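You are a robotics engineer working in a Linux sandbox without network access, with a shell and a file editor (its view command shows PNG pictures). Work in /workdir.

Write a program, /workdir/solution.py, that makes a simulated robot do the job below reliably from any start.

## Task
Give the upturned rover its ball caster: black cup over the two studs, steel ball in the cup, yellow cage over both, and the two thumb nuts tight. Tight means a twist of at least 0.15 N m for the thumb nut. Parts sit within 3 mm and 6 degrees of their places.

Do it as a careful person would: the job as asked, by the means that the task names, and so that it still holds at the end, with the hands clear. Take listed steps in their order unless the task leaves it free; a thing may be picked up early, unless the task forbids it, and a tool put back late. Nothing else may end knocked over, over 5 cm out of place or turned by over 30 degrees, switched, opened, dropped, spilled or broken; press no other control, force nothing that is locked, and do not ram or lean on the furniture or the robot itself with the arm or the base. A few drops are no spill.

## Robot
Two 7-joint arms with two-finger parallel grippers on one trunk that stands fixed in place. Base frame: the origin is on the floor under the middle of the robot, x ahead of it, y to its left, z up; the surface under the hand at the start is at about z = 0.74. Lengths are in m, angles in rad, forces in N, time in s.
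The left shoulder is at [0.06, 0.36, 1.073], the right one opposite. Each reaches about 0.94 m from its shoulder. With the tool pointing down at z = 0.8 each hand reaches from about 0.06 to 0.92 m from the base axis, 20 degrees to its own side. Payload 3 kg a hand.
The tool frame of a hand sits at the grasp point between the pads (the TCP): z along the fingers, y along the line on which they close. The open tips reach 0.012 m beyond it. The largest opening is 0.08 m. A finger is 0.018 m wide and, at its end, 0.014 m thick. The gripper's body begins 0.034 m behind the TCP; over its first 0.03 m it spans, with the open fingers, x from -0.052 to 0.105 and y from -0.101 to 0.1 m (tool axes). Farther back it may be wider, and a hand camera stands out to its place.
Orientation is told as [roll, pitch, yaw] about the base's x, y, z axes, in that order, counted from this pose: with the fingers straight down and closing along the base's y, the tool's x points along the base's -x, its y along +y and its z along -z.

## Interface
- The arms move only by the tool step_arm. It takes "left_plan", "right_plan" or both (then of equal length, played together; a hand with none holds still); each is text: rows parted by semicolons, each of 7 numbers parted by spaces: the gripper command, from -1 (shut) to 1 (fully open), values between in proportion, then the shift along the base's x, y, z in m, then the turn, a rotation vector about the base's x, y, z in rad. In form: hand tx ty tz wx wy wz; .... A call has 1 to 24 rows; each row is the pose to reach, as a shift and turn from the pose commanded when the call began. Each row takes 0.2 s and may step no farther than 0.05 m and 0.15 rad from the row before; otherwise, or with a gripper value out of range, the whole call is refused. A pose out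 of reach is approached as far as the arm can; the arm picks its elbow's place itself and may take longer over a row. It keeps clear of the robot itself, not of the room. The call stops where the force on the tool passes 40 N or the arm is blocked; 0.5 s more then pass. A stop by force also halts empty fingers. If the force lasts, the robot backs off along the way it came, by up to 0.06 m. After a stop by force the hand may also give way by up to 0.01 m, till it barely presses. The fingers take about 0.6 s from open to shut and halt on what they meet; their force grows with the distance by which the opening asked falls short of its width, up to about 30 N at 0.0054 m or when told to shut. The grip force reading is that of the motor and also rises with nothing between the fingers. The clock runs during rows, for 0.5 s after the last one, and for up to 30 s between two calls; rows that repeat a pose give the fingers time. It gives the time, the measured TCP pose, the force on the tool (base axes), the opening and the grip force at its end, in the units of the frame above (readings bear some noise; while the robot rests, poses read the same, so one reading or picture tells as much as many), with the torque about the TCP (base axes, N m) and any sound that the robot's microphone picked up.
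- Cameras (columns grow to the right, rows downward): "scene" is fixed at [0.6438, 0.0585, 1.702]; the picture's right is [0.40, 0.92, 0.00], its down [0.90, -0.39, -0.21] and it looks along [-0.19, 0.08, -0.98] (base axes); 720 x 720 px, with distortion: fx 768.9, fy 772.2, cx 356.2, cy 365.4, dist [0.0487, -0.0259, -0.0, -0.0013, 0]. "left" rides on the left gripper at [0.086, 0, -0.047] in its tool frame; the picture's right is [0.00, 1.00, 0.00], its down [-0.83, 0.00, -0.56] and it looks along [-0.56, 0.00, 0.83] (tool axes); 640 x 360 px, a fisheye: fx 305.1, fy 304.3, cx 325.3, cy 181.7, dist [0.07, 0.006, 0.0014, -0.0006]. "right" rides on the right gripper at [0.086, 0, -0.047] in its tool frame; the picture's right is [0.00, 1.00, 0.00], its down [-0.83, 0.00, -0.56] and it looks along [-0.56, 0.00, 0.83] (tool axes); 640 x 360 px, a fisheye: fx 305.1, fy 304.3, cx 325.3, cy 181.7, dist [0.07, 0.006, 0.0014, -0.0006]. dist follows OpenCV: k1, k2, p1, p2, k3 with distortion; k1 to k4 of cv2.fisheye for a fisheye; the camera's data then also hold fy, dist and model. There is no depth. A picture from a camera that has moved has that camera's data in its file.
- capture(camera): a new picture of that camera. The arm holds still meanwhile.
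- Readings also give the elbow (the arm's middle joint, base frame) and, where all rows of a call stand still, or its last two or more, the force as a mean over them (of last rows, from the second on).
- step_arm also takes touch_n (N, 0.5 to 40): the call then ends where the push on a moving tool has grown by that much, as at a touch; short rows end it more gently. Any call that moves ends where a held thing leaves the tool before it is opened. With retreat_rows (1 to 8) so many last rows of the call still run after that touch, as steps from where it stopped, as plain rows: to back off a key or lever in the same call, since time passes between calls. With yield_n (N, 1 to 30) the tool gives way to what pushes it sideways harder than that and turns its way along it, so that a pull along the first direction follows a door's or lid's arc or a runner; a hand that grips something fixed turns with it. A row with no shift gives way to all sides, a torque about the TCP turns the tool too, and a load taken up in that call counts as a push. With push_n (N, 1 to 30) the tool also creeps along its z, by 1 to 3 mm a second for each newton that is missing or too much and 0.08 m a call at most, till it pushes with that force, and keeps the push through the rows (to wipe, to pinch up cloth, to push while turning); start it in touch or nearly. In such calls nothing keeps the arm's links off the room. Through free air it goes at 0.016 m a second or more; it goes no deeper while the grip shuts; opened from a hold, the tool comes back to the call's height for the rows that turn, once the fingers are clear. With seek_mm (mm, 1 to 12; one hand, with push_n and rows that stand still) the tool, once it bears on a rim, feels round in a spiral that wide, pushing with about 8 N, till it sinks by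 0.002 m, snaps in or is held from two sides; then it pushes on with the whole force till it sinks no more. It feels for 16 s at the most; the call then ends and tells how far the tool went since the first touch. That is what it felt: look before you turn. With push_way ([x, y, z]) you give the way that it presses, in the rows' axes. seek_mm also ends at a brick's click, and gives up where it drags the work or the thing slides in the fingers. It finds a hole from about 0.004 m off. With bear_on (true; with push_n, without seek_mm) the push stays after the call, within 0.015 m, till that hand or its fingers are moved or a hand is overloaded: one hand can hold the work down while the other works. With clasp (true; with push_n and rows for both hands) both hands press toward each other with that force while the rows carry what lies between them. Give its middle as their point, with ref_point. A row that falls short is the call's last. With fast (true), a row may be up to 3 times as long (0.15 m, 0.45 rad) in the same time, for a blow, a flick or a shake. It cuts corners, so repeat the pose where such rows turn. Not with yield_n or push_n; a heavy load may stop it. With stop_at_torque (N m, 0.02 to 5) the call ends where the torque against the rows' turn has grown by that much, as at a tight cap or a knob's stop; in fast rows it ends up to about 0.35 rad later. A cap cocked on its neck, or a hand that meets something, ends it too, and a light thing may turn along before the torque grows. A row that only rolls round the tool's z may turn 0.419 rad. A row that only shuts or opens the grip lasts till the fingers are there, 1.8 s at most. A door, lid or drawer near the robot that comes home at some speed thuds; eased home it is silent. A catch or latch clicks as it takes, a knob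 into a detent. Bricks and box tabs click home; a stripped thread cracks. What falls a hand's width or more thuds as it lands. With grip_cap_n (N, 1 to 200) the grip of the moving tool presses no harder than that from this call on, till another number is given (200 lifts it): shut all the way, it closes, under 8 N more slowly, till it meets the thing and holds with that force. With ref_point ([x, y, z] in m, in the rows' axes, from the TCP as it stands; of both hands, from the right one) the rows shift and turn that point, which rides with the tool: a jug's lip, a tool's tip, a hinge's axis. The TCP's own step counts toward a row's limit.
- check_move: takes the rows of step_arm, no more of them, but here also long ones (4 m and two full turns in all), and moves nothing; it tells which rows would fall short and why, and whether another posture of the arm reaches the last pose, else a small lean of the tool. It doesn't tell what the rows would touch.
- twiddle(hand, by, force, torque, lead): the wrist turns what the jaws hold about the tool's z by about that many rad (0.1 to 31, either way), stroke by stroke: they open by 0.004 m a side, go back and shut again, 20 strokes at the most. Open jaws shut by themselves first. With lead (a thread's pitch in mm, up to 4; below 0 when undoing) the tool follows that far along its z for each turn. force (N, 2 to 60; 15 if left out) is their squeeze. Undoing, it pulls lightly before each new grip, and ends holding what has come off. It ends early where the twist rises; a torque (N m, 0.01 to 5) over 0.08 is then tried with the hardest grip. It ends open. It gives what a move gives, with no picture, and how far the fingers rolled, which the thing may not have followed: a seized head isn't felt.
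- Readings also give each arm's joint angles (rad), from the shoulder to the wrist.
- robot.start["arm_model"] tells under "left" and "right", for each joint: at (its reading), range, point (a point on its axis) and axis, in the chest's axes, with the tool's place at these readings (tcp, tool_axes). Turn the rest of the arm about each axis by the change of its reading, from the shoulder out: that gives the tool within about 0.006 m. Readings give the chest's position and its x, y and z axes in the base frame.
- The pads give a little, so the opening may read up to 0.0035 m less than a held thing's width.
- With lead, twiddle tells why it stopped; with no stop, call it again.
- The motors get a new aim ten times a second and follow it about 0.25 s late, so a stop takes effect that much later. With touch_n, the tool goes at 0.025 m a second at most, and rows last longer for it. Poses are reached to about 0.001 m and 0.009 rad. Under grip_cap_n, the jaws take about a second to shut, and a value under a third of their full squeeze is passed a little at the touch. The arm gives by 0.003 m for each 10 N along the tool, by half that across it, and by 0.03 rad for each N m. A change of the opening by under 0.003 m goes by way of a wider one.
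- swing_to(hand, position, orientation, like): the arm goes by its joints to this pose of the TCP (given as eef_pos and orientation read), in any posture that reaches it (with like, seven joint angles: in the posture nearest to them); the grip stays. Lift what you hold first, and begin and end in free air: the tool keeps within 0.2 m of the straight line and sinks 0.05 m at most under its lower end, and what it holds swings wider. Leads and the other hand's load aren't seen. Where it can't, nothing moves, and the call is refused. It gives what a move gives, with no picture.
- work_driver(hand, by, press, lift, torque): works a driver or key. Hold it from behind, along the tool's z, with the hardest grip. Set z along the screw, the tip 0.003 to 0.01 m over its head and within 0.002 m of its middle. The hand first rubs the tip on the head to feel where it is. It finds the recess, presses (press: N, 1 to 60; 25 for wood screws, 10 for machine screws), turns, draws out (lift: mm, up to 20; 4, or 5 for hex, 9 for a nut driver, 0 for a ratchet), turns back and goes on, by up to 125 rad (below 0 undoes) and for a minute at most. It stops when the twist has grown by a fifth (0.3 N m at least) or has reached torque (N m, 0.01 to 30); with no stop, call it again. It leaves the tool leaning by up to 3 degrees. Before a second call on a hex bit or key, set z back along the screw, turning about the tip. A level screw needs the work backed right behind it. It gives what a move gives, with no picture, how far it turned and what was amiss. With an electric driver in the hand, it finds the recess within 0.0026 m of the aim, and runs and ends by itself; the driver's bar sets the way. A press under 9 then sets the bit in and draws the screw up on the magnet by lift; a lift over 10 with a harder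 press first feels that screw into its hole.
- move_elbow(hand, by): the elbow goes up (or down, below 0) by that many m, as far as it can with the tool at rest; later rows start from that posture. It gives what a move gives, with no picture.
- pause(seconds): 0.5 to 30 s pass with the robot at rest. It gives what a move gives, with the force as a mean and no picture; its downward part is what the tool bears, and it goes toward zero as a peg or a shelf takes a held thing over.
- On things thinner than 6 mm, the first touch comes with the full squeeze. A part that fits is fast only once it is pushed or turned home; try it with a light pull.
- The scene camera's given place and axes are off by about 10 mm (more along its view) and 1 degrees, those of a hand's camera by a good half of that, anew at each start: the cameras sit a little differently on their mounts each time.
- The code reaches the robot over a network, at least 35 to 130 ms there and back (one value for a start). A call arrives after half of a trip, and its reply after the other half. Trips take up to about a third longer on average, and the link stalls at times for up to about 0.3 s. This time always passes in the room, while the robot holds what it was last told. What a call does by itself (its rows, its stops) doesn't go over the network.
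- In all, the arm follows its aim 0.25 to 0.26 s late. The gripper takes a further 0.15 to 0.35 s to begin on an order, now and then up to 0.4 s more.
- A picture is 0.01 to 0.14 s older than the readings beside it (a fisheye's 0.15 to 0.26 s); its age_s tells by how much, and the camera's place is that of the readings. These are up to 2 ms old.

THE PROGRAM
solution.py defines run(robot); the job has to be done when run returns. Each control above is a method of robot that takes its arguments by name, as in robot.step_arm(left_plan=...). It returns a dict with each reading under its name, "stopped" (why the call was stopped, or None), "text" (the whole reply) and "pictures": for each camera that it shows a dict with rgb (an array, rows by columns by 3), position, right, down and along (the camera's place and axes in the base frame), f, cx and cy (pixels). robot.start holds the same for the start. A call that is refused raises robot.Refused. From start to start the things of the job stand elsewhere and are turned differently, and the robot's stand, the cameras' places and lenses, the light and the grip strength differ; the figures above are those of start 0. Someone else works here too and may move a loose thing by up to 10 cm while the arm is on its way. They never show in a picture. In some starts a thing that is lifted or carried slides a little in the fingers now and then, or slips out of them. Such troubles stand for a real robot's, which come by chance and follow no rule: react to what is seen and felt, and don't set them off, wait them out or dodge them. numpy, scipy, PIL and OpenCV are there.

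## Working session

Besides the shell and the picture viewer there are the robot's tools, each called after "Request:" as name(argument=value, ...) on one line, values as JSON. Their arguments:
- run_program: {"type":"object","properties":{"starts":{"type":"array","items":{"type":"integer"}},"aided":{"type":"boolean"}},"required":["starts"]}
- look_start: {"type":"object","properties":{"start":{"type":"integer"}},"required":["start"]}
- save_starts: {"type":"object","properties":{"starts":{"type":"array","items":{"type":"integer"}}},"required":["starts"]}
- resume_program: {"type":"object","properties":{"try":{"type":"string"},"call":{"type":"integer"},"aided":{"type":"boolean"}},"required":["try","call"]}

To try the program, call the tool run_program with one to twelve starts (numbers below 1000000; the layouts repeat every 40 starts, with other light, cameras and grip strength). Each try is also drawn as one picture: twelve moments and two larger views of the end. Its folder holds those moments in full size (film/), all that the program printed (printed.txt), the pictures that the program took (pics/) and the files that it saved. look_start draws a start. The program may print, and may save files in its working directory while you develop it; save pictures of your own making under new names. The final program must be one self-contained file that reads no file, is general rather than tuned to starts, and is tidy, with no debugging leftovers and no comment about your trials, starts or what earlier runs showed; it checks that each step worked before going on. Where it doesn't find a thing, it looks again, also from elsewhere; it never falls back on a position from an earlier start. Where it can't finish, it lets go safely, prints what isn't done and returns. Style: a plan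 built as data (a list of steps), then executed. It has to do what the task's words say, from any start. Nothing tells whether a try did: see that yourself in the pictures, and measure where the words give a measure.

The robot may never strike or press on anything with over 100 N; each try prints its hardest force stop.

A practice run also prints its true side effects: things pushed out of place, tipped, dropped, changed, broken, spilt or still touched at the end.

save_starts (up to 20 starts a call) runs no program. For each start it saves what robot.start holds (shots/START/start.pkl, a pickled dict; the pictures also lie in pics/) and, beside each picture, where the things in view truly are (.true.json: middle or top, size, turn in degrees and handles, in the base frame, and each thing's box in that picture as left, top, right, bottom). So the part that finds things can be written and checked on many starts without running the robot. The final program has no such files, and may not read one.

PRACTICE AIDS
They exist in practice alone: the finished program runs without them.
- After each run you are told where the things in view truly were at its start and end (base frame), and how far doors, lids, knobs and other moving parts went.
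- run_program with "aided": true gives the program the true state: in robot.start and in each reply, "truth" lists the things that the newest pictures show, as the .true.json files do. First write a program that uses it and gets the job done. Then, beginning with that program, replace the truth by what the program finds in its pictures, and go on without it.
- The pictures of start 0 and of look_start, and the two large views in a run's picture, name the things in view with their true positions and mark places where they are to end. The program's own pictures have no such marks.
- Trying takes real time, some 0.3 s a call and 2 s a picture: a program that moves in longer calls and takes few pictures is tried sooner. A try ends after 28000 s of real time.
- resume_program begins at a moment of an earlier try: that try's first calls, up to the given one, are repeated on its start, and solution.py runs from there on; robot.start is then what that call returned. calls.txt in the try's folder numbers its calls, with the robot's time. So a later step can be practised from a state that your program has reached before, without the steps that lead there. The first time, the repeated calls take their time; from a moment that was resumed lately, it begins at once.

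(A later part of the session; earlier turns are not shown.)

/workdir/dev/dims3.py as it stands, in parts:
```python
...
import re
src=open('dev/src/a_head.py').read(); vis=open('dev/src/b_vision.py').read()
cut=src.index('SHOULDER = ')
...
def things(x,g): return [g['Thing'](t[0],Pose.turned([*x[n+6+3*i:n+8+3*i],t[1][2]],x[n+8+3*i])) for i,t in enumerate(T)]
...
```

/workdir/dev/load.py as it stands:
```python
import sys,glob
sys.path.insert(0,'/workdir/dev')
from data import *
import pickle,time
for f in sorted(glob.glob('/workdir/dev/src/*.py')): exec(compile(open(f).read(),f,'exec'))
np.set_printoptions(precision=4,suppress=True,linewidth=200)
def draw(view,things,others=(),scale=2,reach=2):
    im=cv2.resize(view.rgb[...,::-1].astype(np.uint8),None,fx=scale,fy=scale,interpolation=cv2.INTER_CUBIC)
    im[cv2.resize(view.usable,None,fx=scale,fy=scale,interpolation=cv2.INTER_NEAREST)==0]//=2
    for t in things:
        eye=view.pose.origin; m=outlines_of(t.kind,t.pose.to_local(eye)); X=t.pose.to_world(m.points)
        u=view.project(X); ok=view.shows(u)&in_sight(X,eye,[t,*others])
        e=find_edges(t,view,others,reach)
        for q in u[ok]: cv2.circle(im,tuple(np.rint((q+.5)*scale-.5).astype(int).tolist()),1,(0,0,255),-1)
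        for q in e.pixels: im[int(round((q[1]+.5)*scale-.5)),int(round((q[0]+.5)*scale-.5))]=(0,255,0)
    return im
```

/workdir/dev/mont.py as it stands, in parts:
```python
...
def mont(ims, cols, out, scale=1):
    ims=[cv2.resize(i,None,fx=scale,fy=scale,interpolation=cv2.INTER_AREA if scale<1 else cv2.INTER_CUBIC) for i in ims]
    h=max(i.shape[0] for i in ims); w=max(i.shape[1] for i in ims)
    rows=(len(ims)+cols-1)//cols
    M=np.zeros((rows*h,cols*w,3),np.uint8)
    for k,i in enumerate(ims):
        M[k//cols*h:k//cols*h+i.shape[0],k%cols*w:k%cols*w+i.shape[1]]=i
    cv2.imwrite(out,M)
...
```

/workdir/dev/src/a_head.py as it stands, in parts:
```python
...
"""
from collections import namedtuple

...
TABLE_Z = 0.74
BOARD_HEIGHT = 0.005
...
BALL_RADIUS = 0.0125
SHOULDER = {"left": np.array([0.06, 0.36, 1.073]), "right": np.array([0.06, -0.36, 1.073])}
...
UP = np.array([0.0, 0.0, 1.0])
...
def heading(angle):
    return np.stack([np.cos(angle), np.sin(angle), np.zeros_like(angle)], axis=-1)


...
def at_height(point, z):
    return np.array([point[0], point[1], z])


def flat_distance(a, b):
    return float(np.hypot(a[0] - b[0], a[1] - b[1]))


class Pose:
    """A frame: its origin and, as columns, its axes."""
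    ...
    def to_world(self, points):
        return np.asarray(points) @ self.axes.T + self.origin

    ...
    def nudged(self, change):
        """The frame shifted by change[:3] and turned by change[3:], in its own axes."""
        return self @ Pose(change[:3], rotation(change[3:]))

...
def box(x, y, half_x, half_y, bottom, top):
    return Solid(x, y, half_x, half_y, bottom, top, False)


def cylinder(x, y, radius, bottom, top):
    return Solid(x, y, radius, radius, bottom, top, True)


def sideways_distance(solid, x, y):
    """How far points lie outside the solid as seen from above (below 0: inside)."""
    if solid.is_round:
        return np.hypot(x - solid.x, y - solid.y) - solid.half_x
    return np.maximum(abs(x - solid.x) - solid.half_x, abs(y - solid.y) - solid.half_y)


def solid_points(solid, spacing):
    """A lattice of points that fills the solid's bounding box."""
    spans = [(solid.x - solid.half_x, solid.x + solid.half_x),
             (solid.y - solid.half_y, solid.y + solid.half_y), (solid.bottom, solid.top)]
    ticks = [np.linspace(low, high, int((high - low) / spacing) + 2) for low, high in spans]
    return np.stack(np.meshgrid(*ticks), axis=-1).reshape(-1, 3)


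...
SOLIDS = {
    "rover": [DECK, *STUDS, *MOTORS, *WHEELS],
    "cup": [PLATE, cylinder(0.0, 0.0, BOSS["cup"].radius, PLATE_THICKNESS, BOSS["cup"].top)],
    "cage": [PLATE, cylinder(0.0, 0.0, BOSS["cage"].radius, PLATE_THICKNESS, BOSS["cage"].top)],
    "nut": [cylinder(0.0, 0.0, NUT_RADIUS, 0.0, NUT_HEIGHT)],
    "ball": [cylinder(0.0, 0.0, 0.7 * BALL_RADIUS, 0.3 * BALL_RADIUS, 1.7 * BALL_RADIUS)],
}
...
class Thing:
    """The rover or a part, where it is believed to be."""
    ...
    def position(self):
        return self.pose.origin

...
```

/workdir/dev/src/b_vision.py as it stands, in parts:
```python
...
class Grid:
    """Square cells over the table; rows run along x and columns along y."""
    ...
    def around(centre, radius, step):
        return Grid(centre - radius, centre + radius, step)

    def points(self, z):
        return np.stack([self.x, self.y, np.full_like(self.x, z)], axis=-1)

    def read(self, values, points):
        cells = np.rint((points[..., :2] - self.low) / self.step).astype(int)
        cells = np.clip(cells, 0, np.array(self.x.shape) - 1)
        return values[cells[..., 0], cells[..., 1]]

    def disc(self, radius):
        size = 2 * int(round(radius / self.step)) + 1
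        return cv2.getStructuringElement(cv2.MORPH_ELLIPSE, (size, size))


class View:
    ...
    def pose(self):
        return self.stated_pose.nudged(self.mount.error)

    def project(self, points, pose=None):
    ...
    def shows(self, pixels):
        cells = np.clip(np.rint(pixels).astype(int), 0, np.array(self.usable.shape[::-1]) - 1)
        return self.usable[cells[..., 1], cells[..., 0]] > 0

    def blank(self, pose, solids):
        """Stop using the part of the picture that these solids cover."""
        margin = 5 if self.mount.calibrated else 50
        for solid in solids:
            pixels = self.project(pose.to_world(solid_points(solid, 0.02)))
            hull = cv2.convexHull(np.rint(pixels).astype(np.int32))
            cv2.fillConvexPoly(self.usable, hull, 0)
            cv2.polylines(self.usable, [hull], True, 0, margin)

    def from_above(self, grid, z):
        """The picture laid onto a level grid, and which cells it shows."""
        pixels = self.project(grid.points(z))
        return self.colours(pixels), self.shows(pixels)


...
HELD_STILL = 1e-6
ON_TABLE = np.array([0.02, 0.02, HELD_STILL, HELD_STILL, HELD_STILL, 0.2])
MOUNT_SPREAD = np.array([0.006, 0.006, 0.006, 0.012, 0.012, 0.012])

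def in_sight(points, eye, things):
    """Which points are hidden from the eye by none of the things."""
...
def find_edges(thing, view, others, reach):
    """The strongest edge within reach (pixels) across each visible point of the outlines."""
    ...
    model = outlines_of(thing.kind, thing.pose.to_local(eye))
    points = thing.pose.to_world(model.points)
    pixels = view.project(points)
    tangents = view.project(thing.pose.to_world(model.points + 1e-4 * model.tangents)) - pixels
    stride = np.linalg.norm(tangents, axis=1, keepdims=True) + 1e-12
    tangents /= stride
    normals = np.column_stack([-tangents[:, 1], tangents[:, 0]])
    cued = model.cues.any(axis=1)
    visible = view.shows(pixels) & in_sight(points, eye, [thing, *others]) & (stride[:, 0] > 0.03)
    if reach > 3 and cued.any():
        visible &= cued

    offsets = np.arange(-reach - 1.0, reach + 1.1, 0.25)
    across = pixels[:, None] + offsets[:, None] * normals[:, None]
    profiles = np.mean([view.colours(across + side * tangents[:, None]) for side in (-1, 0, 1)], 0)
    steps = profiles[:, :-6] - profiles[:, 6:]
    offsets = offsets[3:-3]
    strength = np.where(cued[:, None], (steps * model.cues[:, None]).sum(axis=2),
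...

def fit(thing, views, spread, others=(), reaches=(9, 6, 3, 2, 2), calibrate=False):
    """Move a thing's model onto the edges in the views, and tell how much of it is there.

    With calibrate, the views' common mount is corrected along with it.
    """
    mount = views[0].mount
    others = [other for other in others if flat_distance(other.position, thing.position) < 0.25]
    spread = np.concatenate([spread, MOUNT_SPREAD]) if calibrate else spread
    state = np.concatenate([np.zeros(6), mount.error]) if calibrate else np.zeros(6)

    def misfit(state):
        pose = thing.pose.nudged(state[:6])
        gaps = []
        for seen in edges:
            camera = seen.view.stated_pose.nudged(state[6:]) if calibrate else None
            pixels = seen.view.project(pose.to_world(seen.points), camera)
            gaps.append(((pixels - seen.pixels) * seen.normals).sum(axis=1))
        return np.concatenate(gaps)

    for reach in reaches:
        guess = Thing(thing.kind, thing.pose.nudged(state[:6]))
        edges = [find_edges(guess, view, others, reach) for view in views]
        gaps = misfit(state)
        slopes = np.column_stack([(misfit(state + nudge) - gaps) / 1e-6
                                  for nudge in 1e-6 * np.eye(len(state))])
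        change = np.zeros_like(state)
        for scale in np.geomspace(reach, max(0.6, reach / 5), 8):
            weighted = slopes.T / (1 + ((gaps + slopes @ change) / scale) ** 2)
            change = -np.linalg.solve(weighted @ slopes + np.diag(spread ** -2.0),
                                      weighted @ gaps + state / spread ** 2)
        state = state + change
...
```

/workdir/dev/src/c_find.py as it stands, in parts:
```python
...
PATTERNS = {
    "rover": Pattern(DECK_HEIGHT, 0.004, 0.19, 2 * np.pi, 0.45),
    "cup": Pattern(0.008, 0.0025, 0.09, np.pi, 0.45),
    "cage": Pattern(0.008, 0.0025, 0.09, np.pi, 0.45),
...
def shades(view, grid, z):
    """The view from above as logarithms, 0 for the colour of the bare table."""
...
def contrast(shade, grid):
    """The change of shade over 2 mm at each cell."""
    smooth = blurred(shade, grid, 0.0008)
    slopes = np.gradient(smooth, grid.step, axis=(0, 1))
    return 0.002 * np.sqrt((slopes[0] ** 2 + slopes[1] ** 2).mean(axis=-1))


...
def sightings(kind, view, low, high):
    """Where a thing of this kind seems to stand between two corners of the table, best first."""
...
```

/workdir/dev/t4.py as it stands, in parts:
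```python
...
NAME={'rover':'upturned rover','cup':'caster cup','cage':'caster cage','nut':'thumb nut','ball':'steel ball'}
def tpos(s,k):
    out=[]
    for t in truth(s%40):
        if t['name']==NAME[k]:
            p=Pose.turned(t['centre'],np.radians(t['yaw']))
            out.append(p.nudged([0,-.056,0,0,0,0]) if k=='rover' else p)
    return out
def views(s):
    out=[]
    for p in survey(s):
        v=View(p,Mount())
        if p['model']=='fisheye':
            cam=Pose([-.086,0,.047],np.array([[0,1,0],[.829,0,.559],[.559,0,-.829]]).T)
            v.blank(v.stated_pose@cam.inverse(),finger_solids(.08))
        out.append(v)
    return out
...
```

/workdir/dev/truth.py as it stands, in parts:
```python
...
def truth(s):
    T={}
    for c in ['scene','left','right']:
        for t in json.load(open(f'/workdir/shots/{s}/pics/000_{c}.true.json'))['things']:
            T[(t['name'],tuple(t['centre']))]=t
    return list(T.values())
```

View /workdir/dev/m1.png

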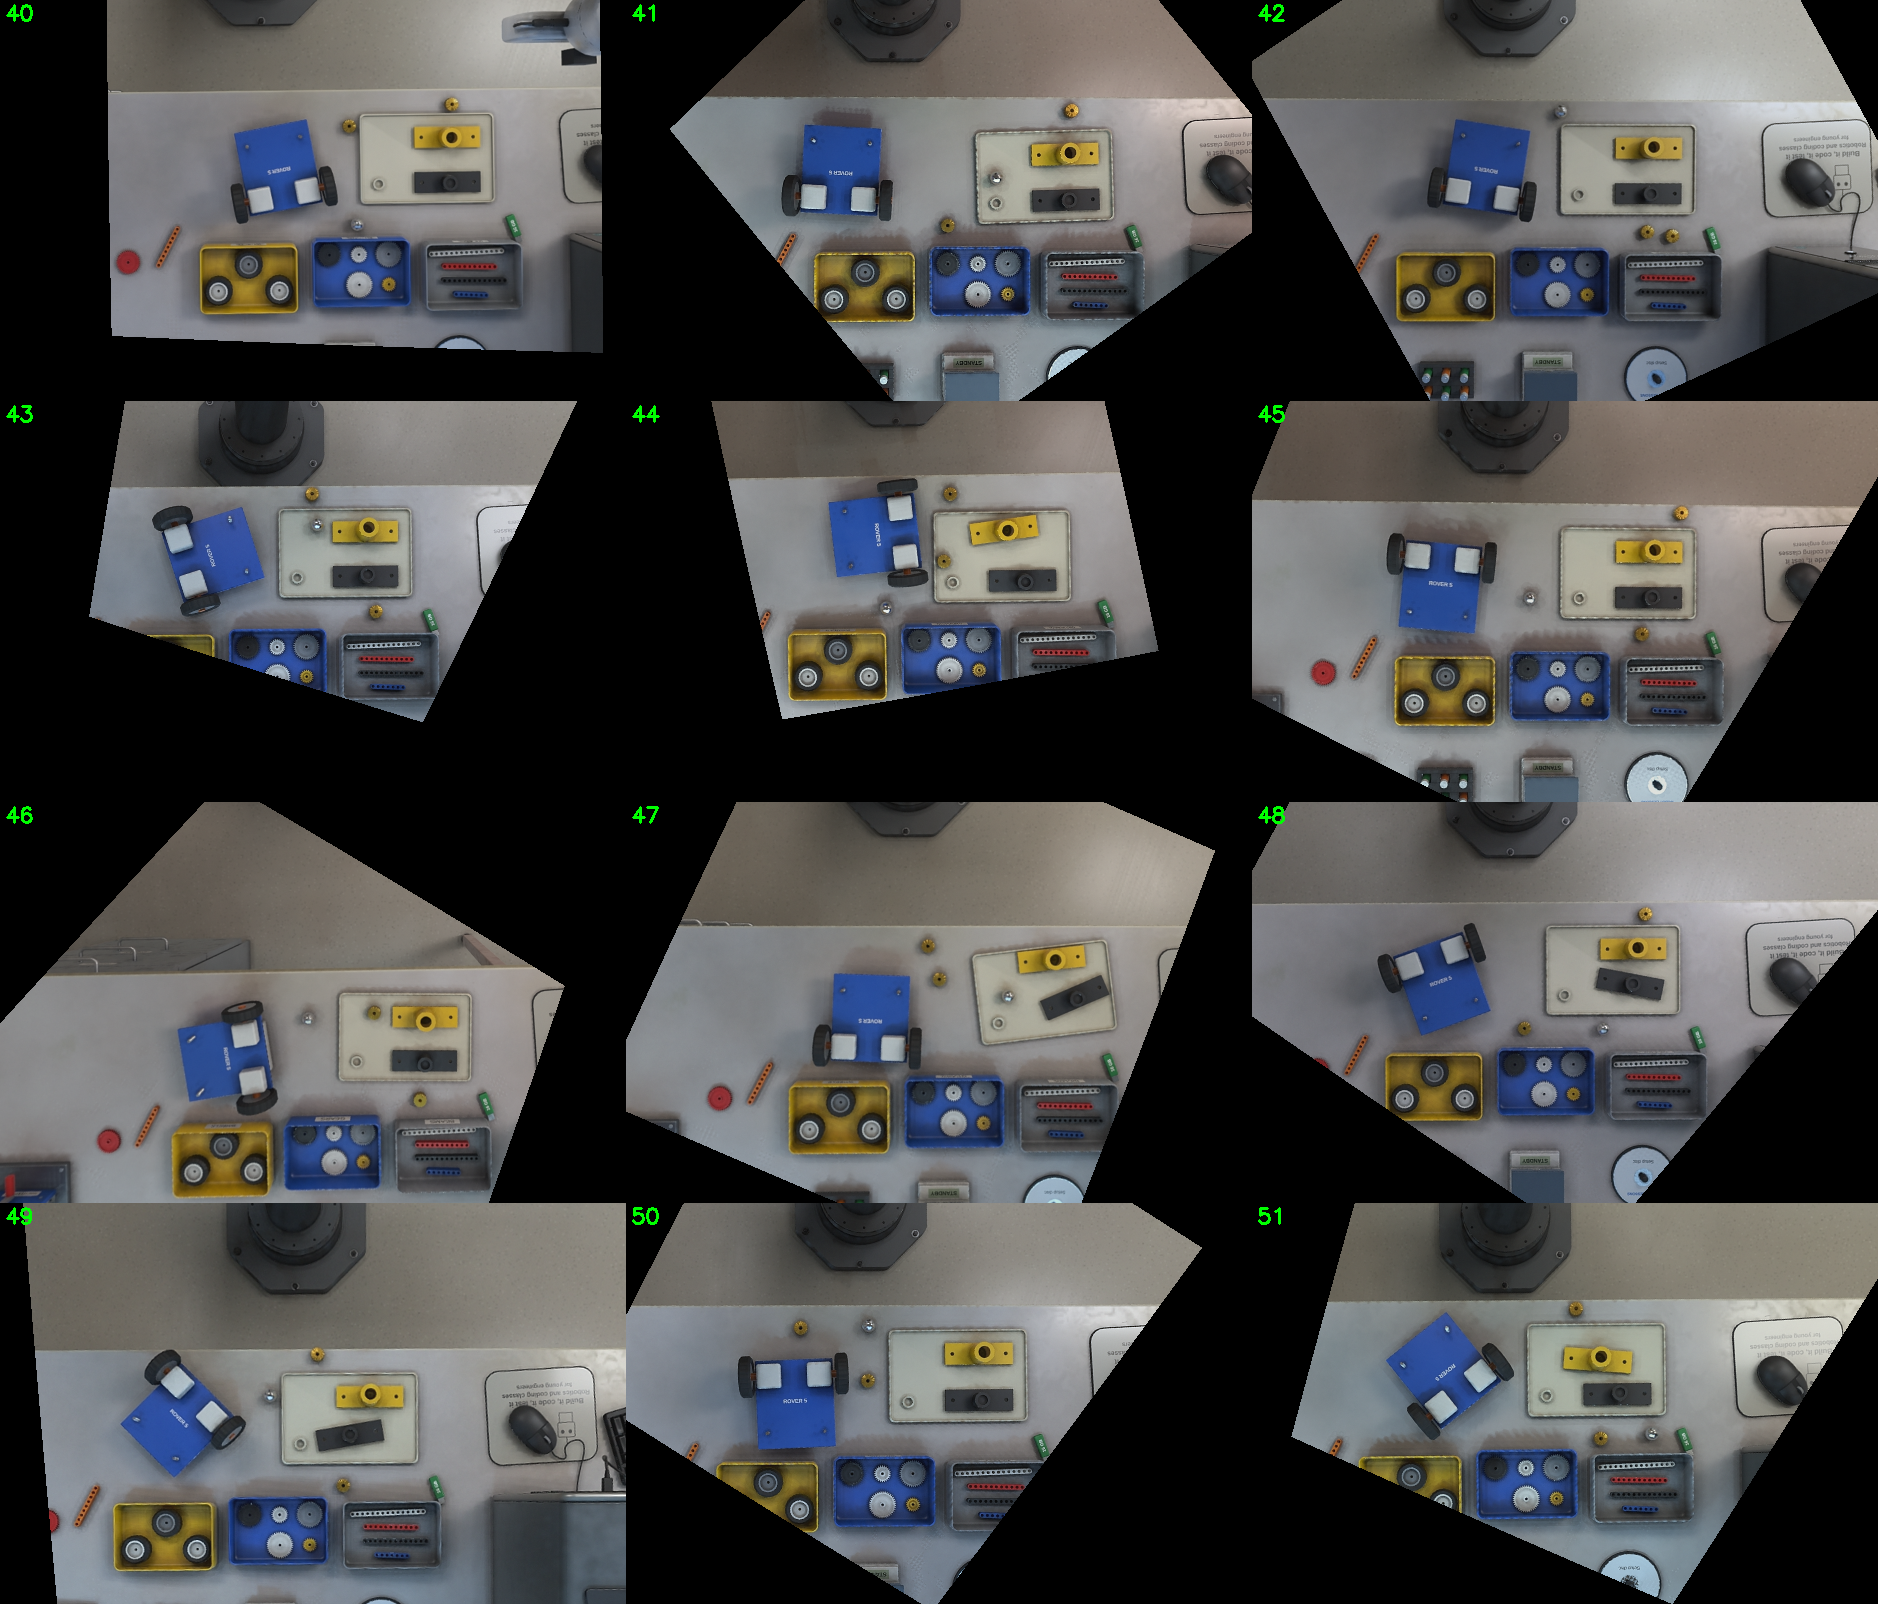

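```bash
cd /workdir; python3 - <<'EOF'
p='dev/src/b_vision.py'; s=open(p).read()
s=s.replace('''def fit(thing, views, spread, others=(), reaches=(9, 6, 3, 2, 2), calibrate=False):
    """Move a thing's model onto the edges in the views, and tell how much of it is there.

    With calibrate, the views' common mount is corrected along with it.
    """
    mount = views[0].mount
''','''def fit(thing, views, spread, others=(), reaches=(9, 6, 3, 2, 2), apparent=None):
    """Move a thing's model onto the edges in the views, and tell how much of it is there.

    Given where the thing appears to be in each view, their common mount is corrected too.
    """
    mount, calibrate = views[0].mount, apparent is not None
''')
s=s.replace('''        guess = Thing(thing.kind, thing.pose.nudged(state[:6]))
        edges = [find_edges(guess, view, others, reach) for view in views]
''','''        guesses, apparent = apparent or [thing.pose.nudged(state[:6])] * len(views), None
        edges = [find_edges(Thing(thing.kind, guess), view, others, reach)
                 for guess, view in zip(guesses, views)]
''')
s=s.replace('''ON_TABLE = np.array([0.02, 0.02, HELD_STILL, HELD_STILL, HELD_STILL, 0.2])
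''','''LEVEL = np.array([0.02, 0.02, HELD_STILL, HELD_STILL, HELD_STILL, 0.2])
UPRIGHT = np.array([0.02, 0.02, 0.002, HELD_STILL, HELD_STILL, 0.2])
FREE = np.array([0.01, 0.01, 0.005, 0.02, 0.02, 0.2])
''')
s=s.replace('''    def blank(self, pose, solids):
        """Stop using the part of the picture that these solids cover."""
        margin = 5 if self.mount.calibrated else 50
        for solid in solids:
            pixels = self.project(pose.to_world(solid_points(solid, 0.02)))
            hull = cv2.convexHull(np.rint(pixels).astype(np.int32))
            cv2.fillConvexPoly(self.usable, hull, 0)
            cv2.polylines(self.usable, [hull], True, 0, margin)
''','''    def without(self, pose, solids):
        """The same view, less the part of the picture that these solids cover."""
        view = copy.copy(self)
        view.usable = self.usable.copy()
        for solid in solids:
            pixels = self.project(pose.to_world(solid_points(solid, 0.02)))
            hull = cv2.convexHull(np.rint(pixels).astype(np.int32))
            cv2.fillConvexPoly(view.usable, hull, 0)
            cv2.polylines(view.usable, [hull], True, 0, 5 if self.mount.calibrated else 40)
        return view
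''')
open(p,'w').write(s)
p='dev/src/a_head.py'; s=open(p).read()
s=s.replace('from collections import namedtuple','import copy\nfrom collections import namedtuple')
s=s.replace('''def solid_points(solid, spacing):
    """A lattice of points that fills the solid's bounding box."""
''','''def solid_points(solid, spacing):
    """A lattice of points that fills the solid."""
''').replace('''    return np.stack(np.meshgrid(*ticks), axis=-1).reshape(-1, 3)
''','''    if solid.is_round:
        rim = solid.half_x * heading(np.arange(16) * np.pi / 8) + (solid.x, solid.y, 0.0)
        return np.concatenate([rim + z * UP for z in ticks[2]])
    return np.stack(np.meshgrid(*ticks), axis=-1).reshape(-1, 3)
''').replace('"""A lattice of points that fills the solid."""','"""A lattice of points that fills a box or covers a cylinder\'s side."""')
s=s.replace('"ball": [cylinder(0.0, 0.0, 0.7 * BALL_RADIUS, 0.3 * BALL_RADIUS, 1.7 * BALL_RADIUS)],','"ball": [cylinder(0.0, 0.0, BALL_RADIUS, 0.0, 2 * BALL_RADIUS)],')
open(p,'w').write(s)
p='dev/src/b_vision.py'; s=open(p).read()
s=s.replace('''    visible = view.shows(pixels) & in_sight(points, eye, [thing, *others]) & (stride[:, 0] > 0.03)
''','''    in_the_way = others if thing.kind == "ball" else [thing, *others]
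    visible = view.shows(pixels) & in_sight(points, eye, in_the_way) & (stride[:, 0] > 0.03)
''')
open(p,'w').write(s)
p='dev/t4.py'; s=open(p).read()
s=s.replace('v.blank(v.stated','v=v.without(v.stated'); open(p,'w').write(s)
p='dev/src/c_find.py'; s=open(p).read()
s=s.replace('np.pi, 0.45),\n    "cup"','np.pi, 0.6),\n    "cup"').replace('0.09, np.pi, 0.45','0.09, np.pi, 0.6')
s+='''def table_edge(roughness, shown, grid, things):
    """How far each cell lies inside the table's near edge: the last long line before the things."""
    nearest = min((thing.position for thing in things), key=lambda position: position[0])
    across = grid.y[0] - nearest[1]
    slopes = np.linspace(-0.15, 0.15, 31)[:, None]
    roughness = cv2.dilate(roughness, grid.disc(grid.step))
    for x in np.arange(nearest[0] - 0.008, nearest[0] - 0.16, -grid.step):
        lines = np.stack(np.broadcast_arrays(x + slopes * across, grid.y[0]), axis=-1)
        seen = grid.read(shown, lines)
        shares = (seen & (grid.read(roughness, lines) > 0.035)).sum(axis=1) / seen.sum(1).clip(150)
        if shares.max() > 0.75:
            return grid.x - x - slopes[shares.argmax()] * (grid.y - nearest[1])
    return grid.x - nearest[0] + 0.015


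class Ground:
    """What one view tells about the table between the known things."""

    LOW_CLUTTER, BULKY_CLUTTER = 0.012, 0.043

    def __init__(self, view, centre, things):
        self.grid = grid = Grid.around(centre, 0.36, 0.002)
        shade, in_picture = shades(view, grid, TABLE_Z + BOARD_HEIGHT)
        for thing in things:
            view = view.without(thing.pose, SOLIDS[thing.kind])
        shown = view.from_above(grid, TABLE_Z + BOARD_HEIGHT)[1]
        roughness = contrast(shade, grid)
        odd = (np.ptp(shade, axis=-1) > 0.5) | (shade.max(axis=-1) < -0.75)
        rough = np.uint8(shown & ((roughness > 0.07) | odd) | ~in_picture)
        bulky = cv2.morphologyEx(rough, cv2.MORPH_CLOSE, grid.disc(0.012))
        bulky = cv2.morphologyEx(bulky, cv2.MORPH_OPEN, grid.disc(0.02))
        self.heights = TABLE_Z + np.maximum(self.LOW_CLUTTER * rough, self.BULKY_CLUTTER * bulky)
        self.inland = table_edge(roughness, shown, grid, things)
        bare = np.uint8(shown & (rough == 0) & (bulky == 0) & (self.inland > 0))
        self.room = cv2.distanceTransform(bare, cv2.DIST_L2, 5) * grid.step

    def under(self, points):
        """Which of the points may be inside something."""
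        return points[..., 2] < self.grid.read(self.heights, points)


'''
open(p,'w').write(s)
EOF
cat > dev/t6.py <<'EOF'
from t4 import *
ims=[]
for s in range(40,52):
    v=views(s)[3 if s%2 else 2]; v.mount.calibrated=True
    th=[]
    for k in NAME:
        for t in tpos(s,k):
            F=sightings(k,v,t.origin[:2]-.03,t.origin[:2]+.03)
            th.append(Thing(k,fit(Thing(k,F[0].pose),[v],FREE).pose if F else Pose(at_height(t.origin,.79 if k=='rover' else .742),t.axes)))
    t0=time.time(); G=Ground(v,np.array([.66,.06,0]),th); g=G.grid
    col,ok=v.from_above(g,.745); im=(col*ok[...,None])[...,::-1].astype(np.uint8).copy()
    im[G.heights>.745]=im[G.heights>.745]//2+np.uint8([0,100,100]); im[G.heights>.77]=im[G.heights>.77]//2+np.uint8([0,0,100]); im[abs(G.inland)<.001]=(0,255,0)
    im[G.room>.03]=im[G.room>.03]//2+np.uint8([0,100,0])
    cv2.putText(im,str(s),(5,20),0,.7,(0,255,0),2)
    ims.append(im[30:330])
print(time.time()-t0)
mont(ims,4,'dev/m1.png',1.3)
EOF
python3 dev/t6.py
```

```text
0.08693337440490723
```

View /workdir/dev/m1.png

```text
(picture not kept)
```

```bash
cd /workdir; wc -l dev/src/*.py; python3 - <<'EOF'
import sys; sys.path.insert(0,'dev')
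from t4 import *
for s in (6,12,39,14,9,19,10,32,4,23,26):
    r=tpos(s,'rover')[0]; st=[r.to_world([x,0,0]) for x in(-.052,0,.052)]; mo=[r.to_world([x,.104,0]) for x in(-.046,.046)]
    b=[t for t in truth(s) if t['name']=='caster parts board'][0]['centre']
    print(s,'rover',r.origin[:2].round(3),round(r.yaw,2),'R',[round(flat_distance(p,SHOULDER['right']),3) for p in st+mo],'L',[round(flat_distance(p,SHOULDER['left']),3) for p in st+mo],'board',b[:2])
    print('    ',[(k,t.origin[:2].round(3).tolist()) for k in('cup','cage','ball','nut') for t in tpos(s,k)])
EOF
```

```text
  193 dev/src/a_head.py
  281 dev/src/b_vision.py
  174 dev/src/c_find.py
  648 total
6 rover [ 0.815 -0.135] 0.14 R [0.736, 0.787, 0.839, 0.765, 0.854] L [0.864, 0.903, 0.943, 0.801, 0.876] board [0.787, 0.268]
     [('cup', [0.836, 0.307]), ('cage', [0.746, 0.309]), ('ball', [0.744, 0.073]), ('nut', [0.915, 0.296]), ('nut', [0.734, 0.206])]
12 rover [ 0.889 -0.142] 1.71 R [0.853, 0.858, 0.865, 0.75, 0.762] L [1.003, 0.97, 0.938, 0.924, 0.86] board [0.815, 0.181]
     [('cup', [0.859, 0.225]), ('cage', [0.77, 0.217]), ('ball', [0.729, 0.137]), ('nut', [0.809, 0.124]), ('nut', [0.796, 0.006])]
39 rover [ 0.824 -0.108] 1.5 R [0.786, 0.804, 0.825, 0.691, 0.73] L [0.921, 0.896, 0.873, 0.83, 0.782] board [0.721, 0.291]
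     [('cup', [0.771, 0.328]), ('cage', [0.681, 0.334]), ('ball', [0.859, 0.302]), ('nut', [0.753, 0.107]), ('nut', [0.718, 0.048])]
14 rover [ 0.797 -0.232] 0.07 R [0.696, 0.748, 0.8, 0.721, 0.81] L [0.908, 0.945, 0.984, 0.842, 0.915] board [0.79, 0.21]
     [('cup', [0.838, 0.25]), ('cage', [0.757, 0.241]), ('ball', [0.736, -0.019]), ('nut', [0.854, -0.047]), ('nut', [0.668, 0.041])]
9 rover [ 0.785 -0.205] 0.79 R [0.698, 0.741, 0.785, 0.649, 0.732] L [0.914, 0.919, 0.926, 0.81, 0.823] board [0.74, 0.16]
     [('cup', [0.774, 0.16]), ('cage', [0.698, 0.2]), ('ball', [0.695, 0.004]), ('nut', [0.874, 0.146]), ('nut', [0.614, 0.097])]
19 rover [0.725 0.032] 2.64 R [0.8, 0.772, 0.747, 0.712, 0.659] L [0.794, 0.742, 0.69, 0.79, 0.698] board [0.69, 0.26]
     [('cup', [0.704, 0.307]), ('cage', [0.574, 0.252]), ('ball', [0.807, 0.317]), ('nut', [0.701, 0.177]), ('nut', [0.76, 0.197])]
10 rover [ 0.746 -0.195] 1.61 R [0.697, 0.706, 0.718, 0.595, 0.616] L [0.917, 0.882, 0.849, 0.84, 0.774] board [0.64, 0.119]
     [('cup', [0.688, 0.159]), ('cage', [0.598, 0.158]), ('ball', [0.543, -0.055]), ('nut', [0.547, -0.187]), ('nut', [0.65, -0.058])]
32 rover [ 0.733 -0.117] -2.74 R [0.767, 0.715, 0.664, 0.774, 0.684] L [0.854, 0.825, 0.799, 0.938, 0.895] board [0.74, 0.16]
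     [('cup', [0.774, 0.189]), ('cage', [0.698, 0.2]), ('ball', [0.856, 0.123]), ('nut', [0.646, -0.005]), ('nut', [0.624, 0.186])]
4 rover [ 0.572 -0.125] 0.1 R [0.514, 0.563, 0.613, 0.565, 0.646] L [0.672, 0.705, 0.74, 0.597, 0.664] board [0.615, 0.178]
     [('cup', [0.663, 0.218]), ('cage', [0.562, 0.182]), ('ball', [0.713, -0.054]), ('nut', [0.622, 0.062]), ('nut', [0.49, 0.077])]
23 rover [ 0.73  -0.093] 1.36 R [0.694, 0.721, 0.751, 0.609, 0.667] L [0.829, 0.808, 0.79, 0.734, 0.695] board [0.64, 0.26]
     [('cup', [0.759, 0.35]), ('cage', [0.666, 0.32]), ('ball', [0.756, 0.162]), ('nut', [0.592, 0.374]), ('nut', [0.534, 0.284])]
26 rover [ 0.719 -0.077] 2.51 R [0.745, 0.717, 0.692, 0.658, 0.604] L [0.842, 0.79, 0.739, 0.839, 0.747] board [0.674, 0.212]
     [('cup', [0.71, 0.211]), ('cage', [0.633, 0.252]), ('ball', [0.749, 0.04]), ('nut', [0.815, 0.321]), ('nut', [0.655, 0.111])]
```

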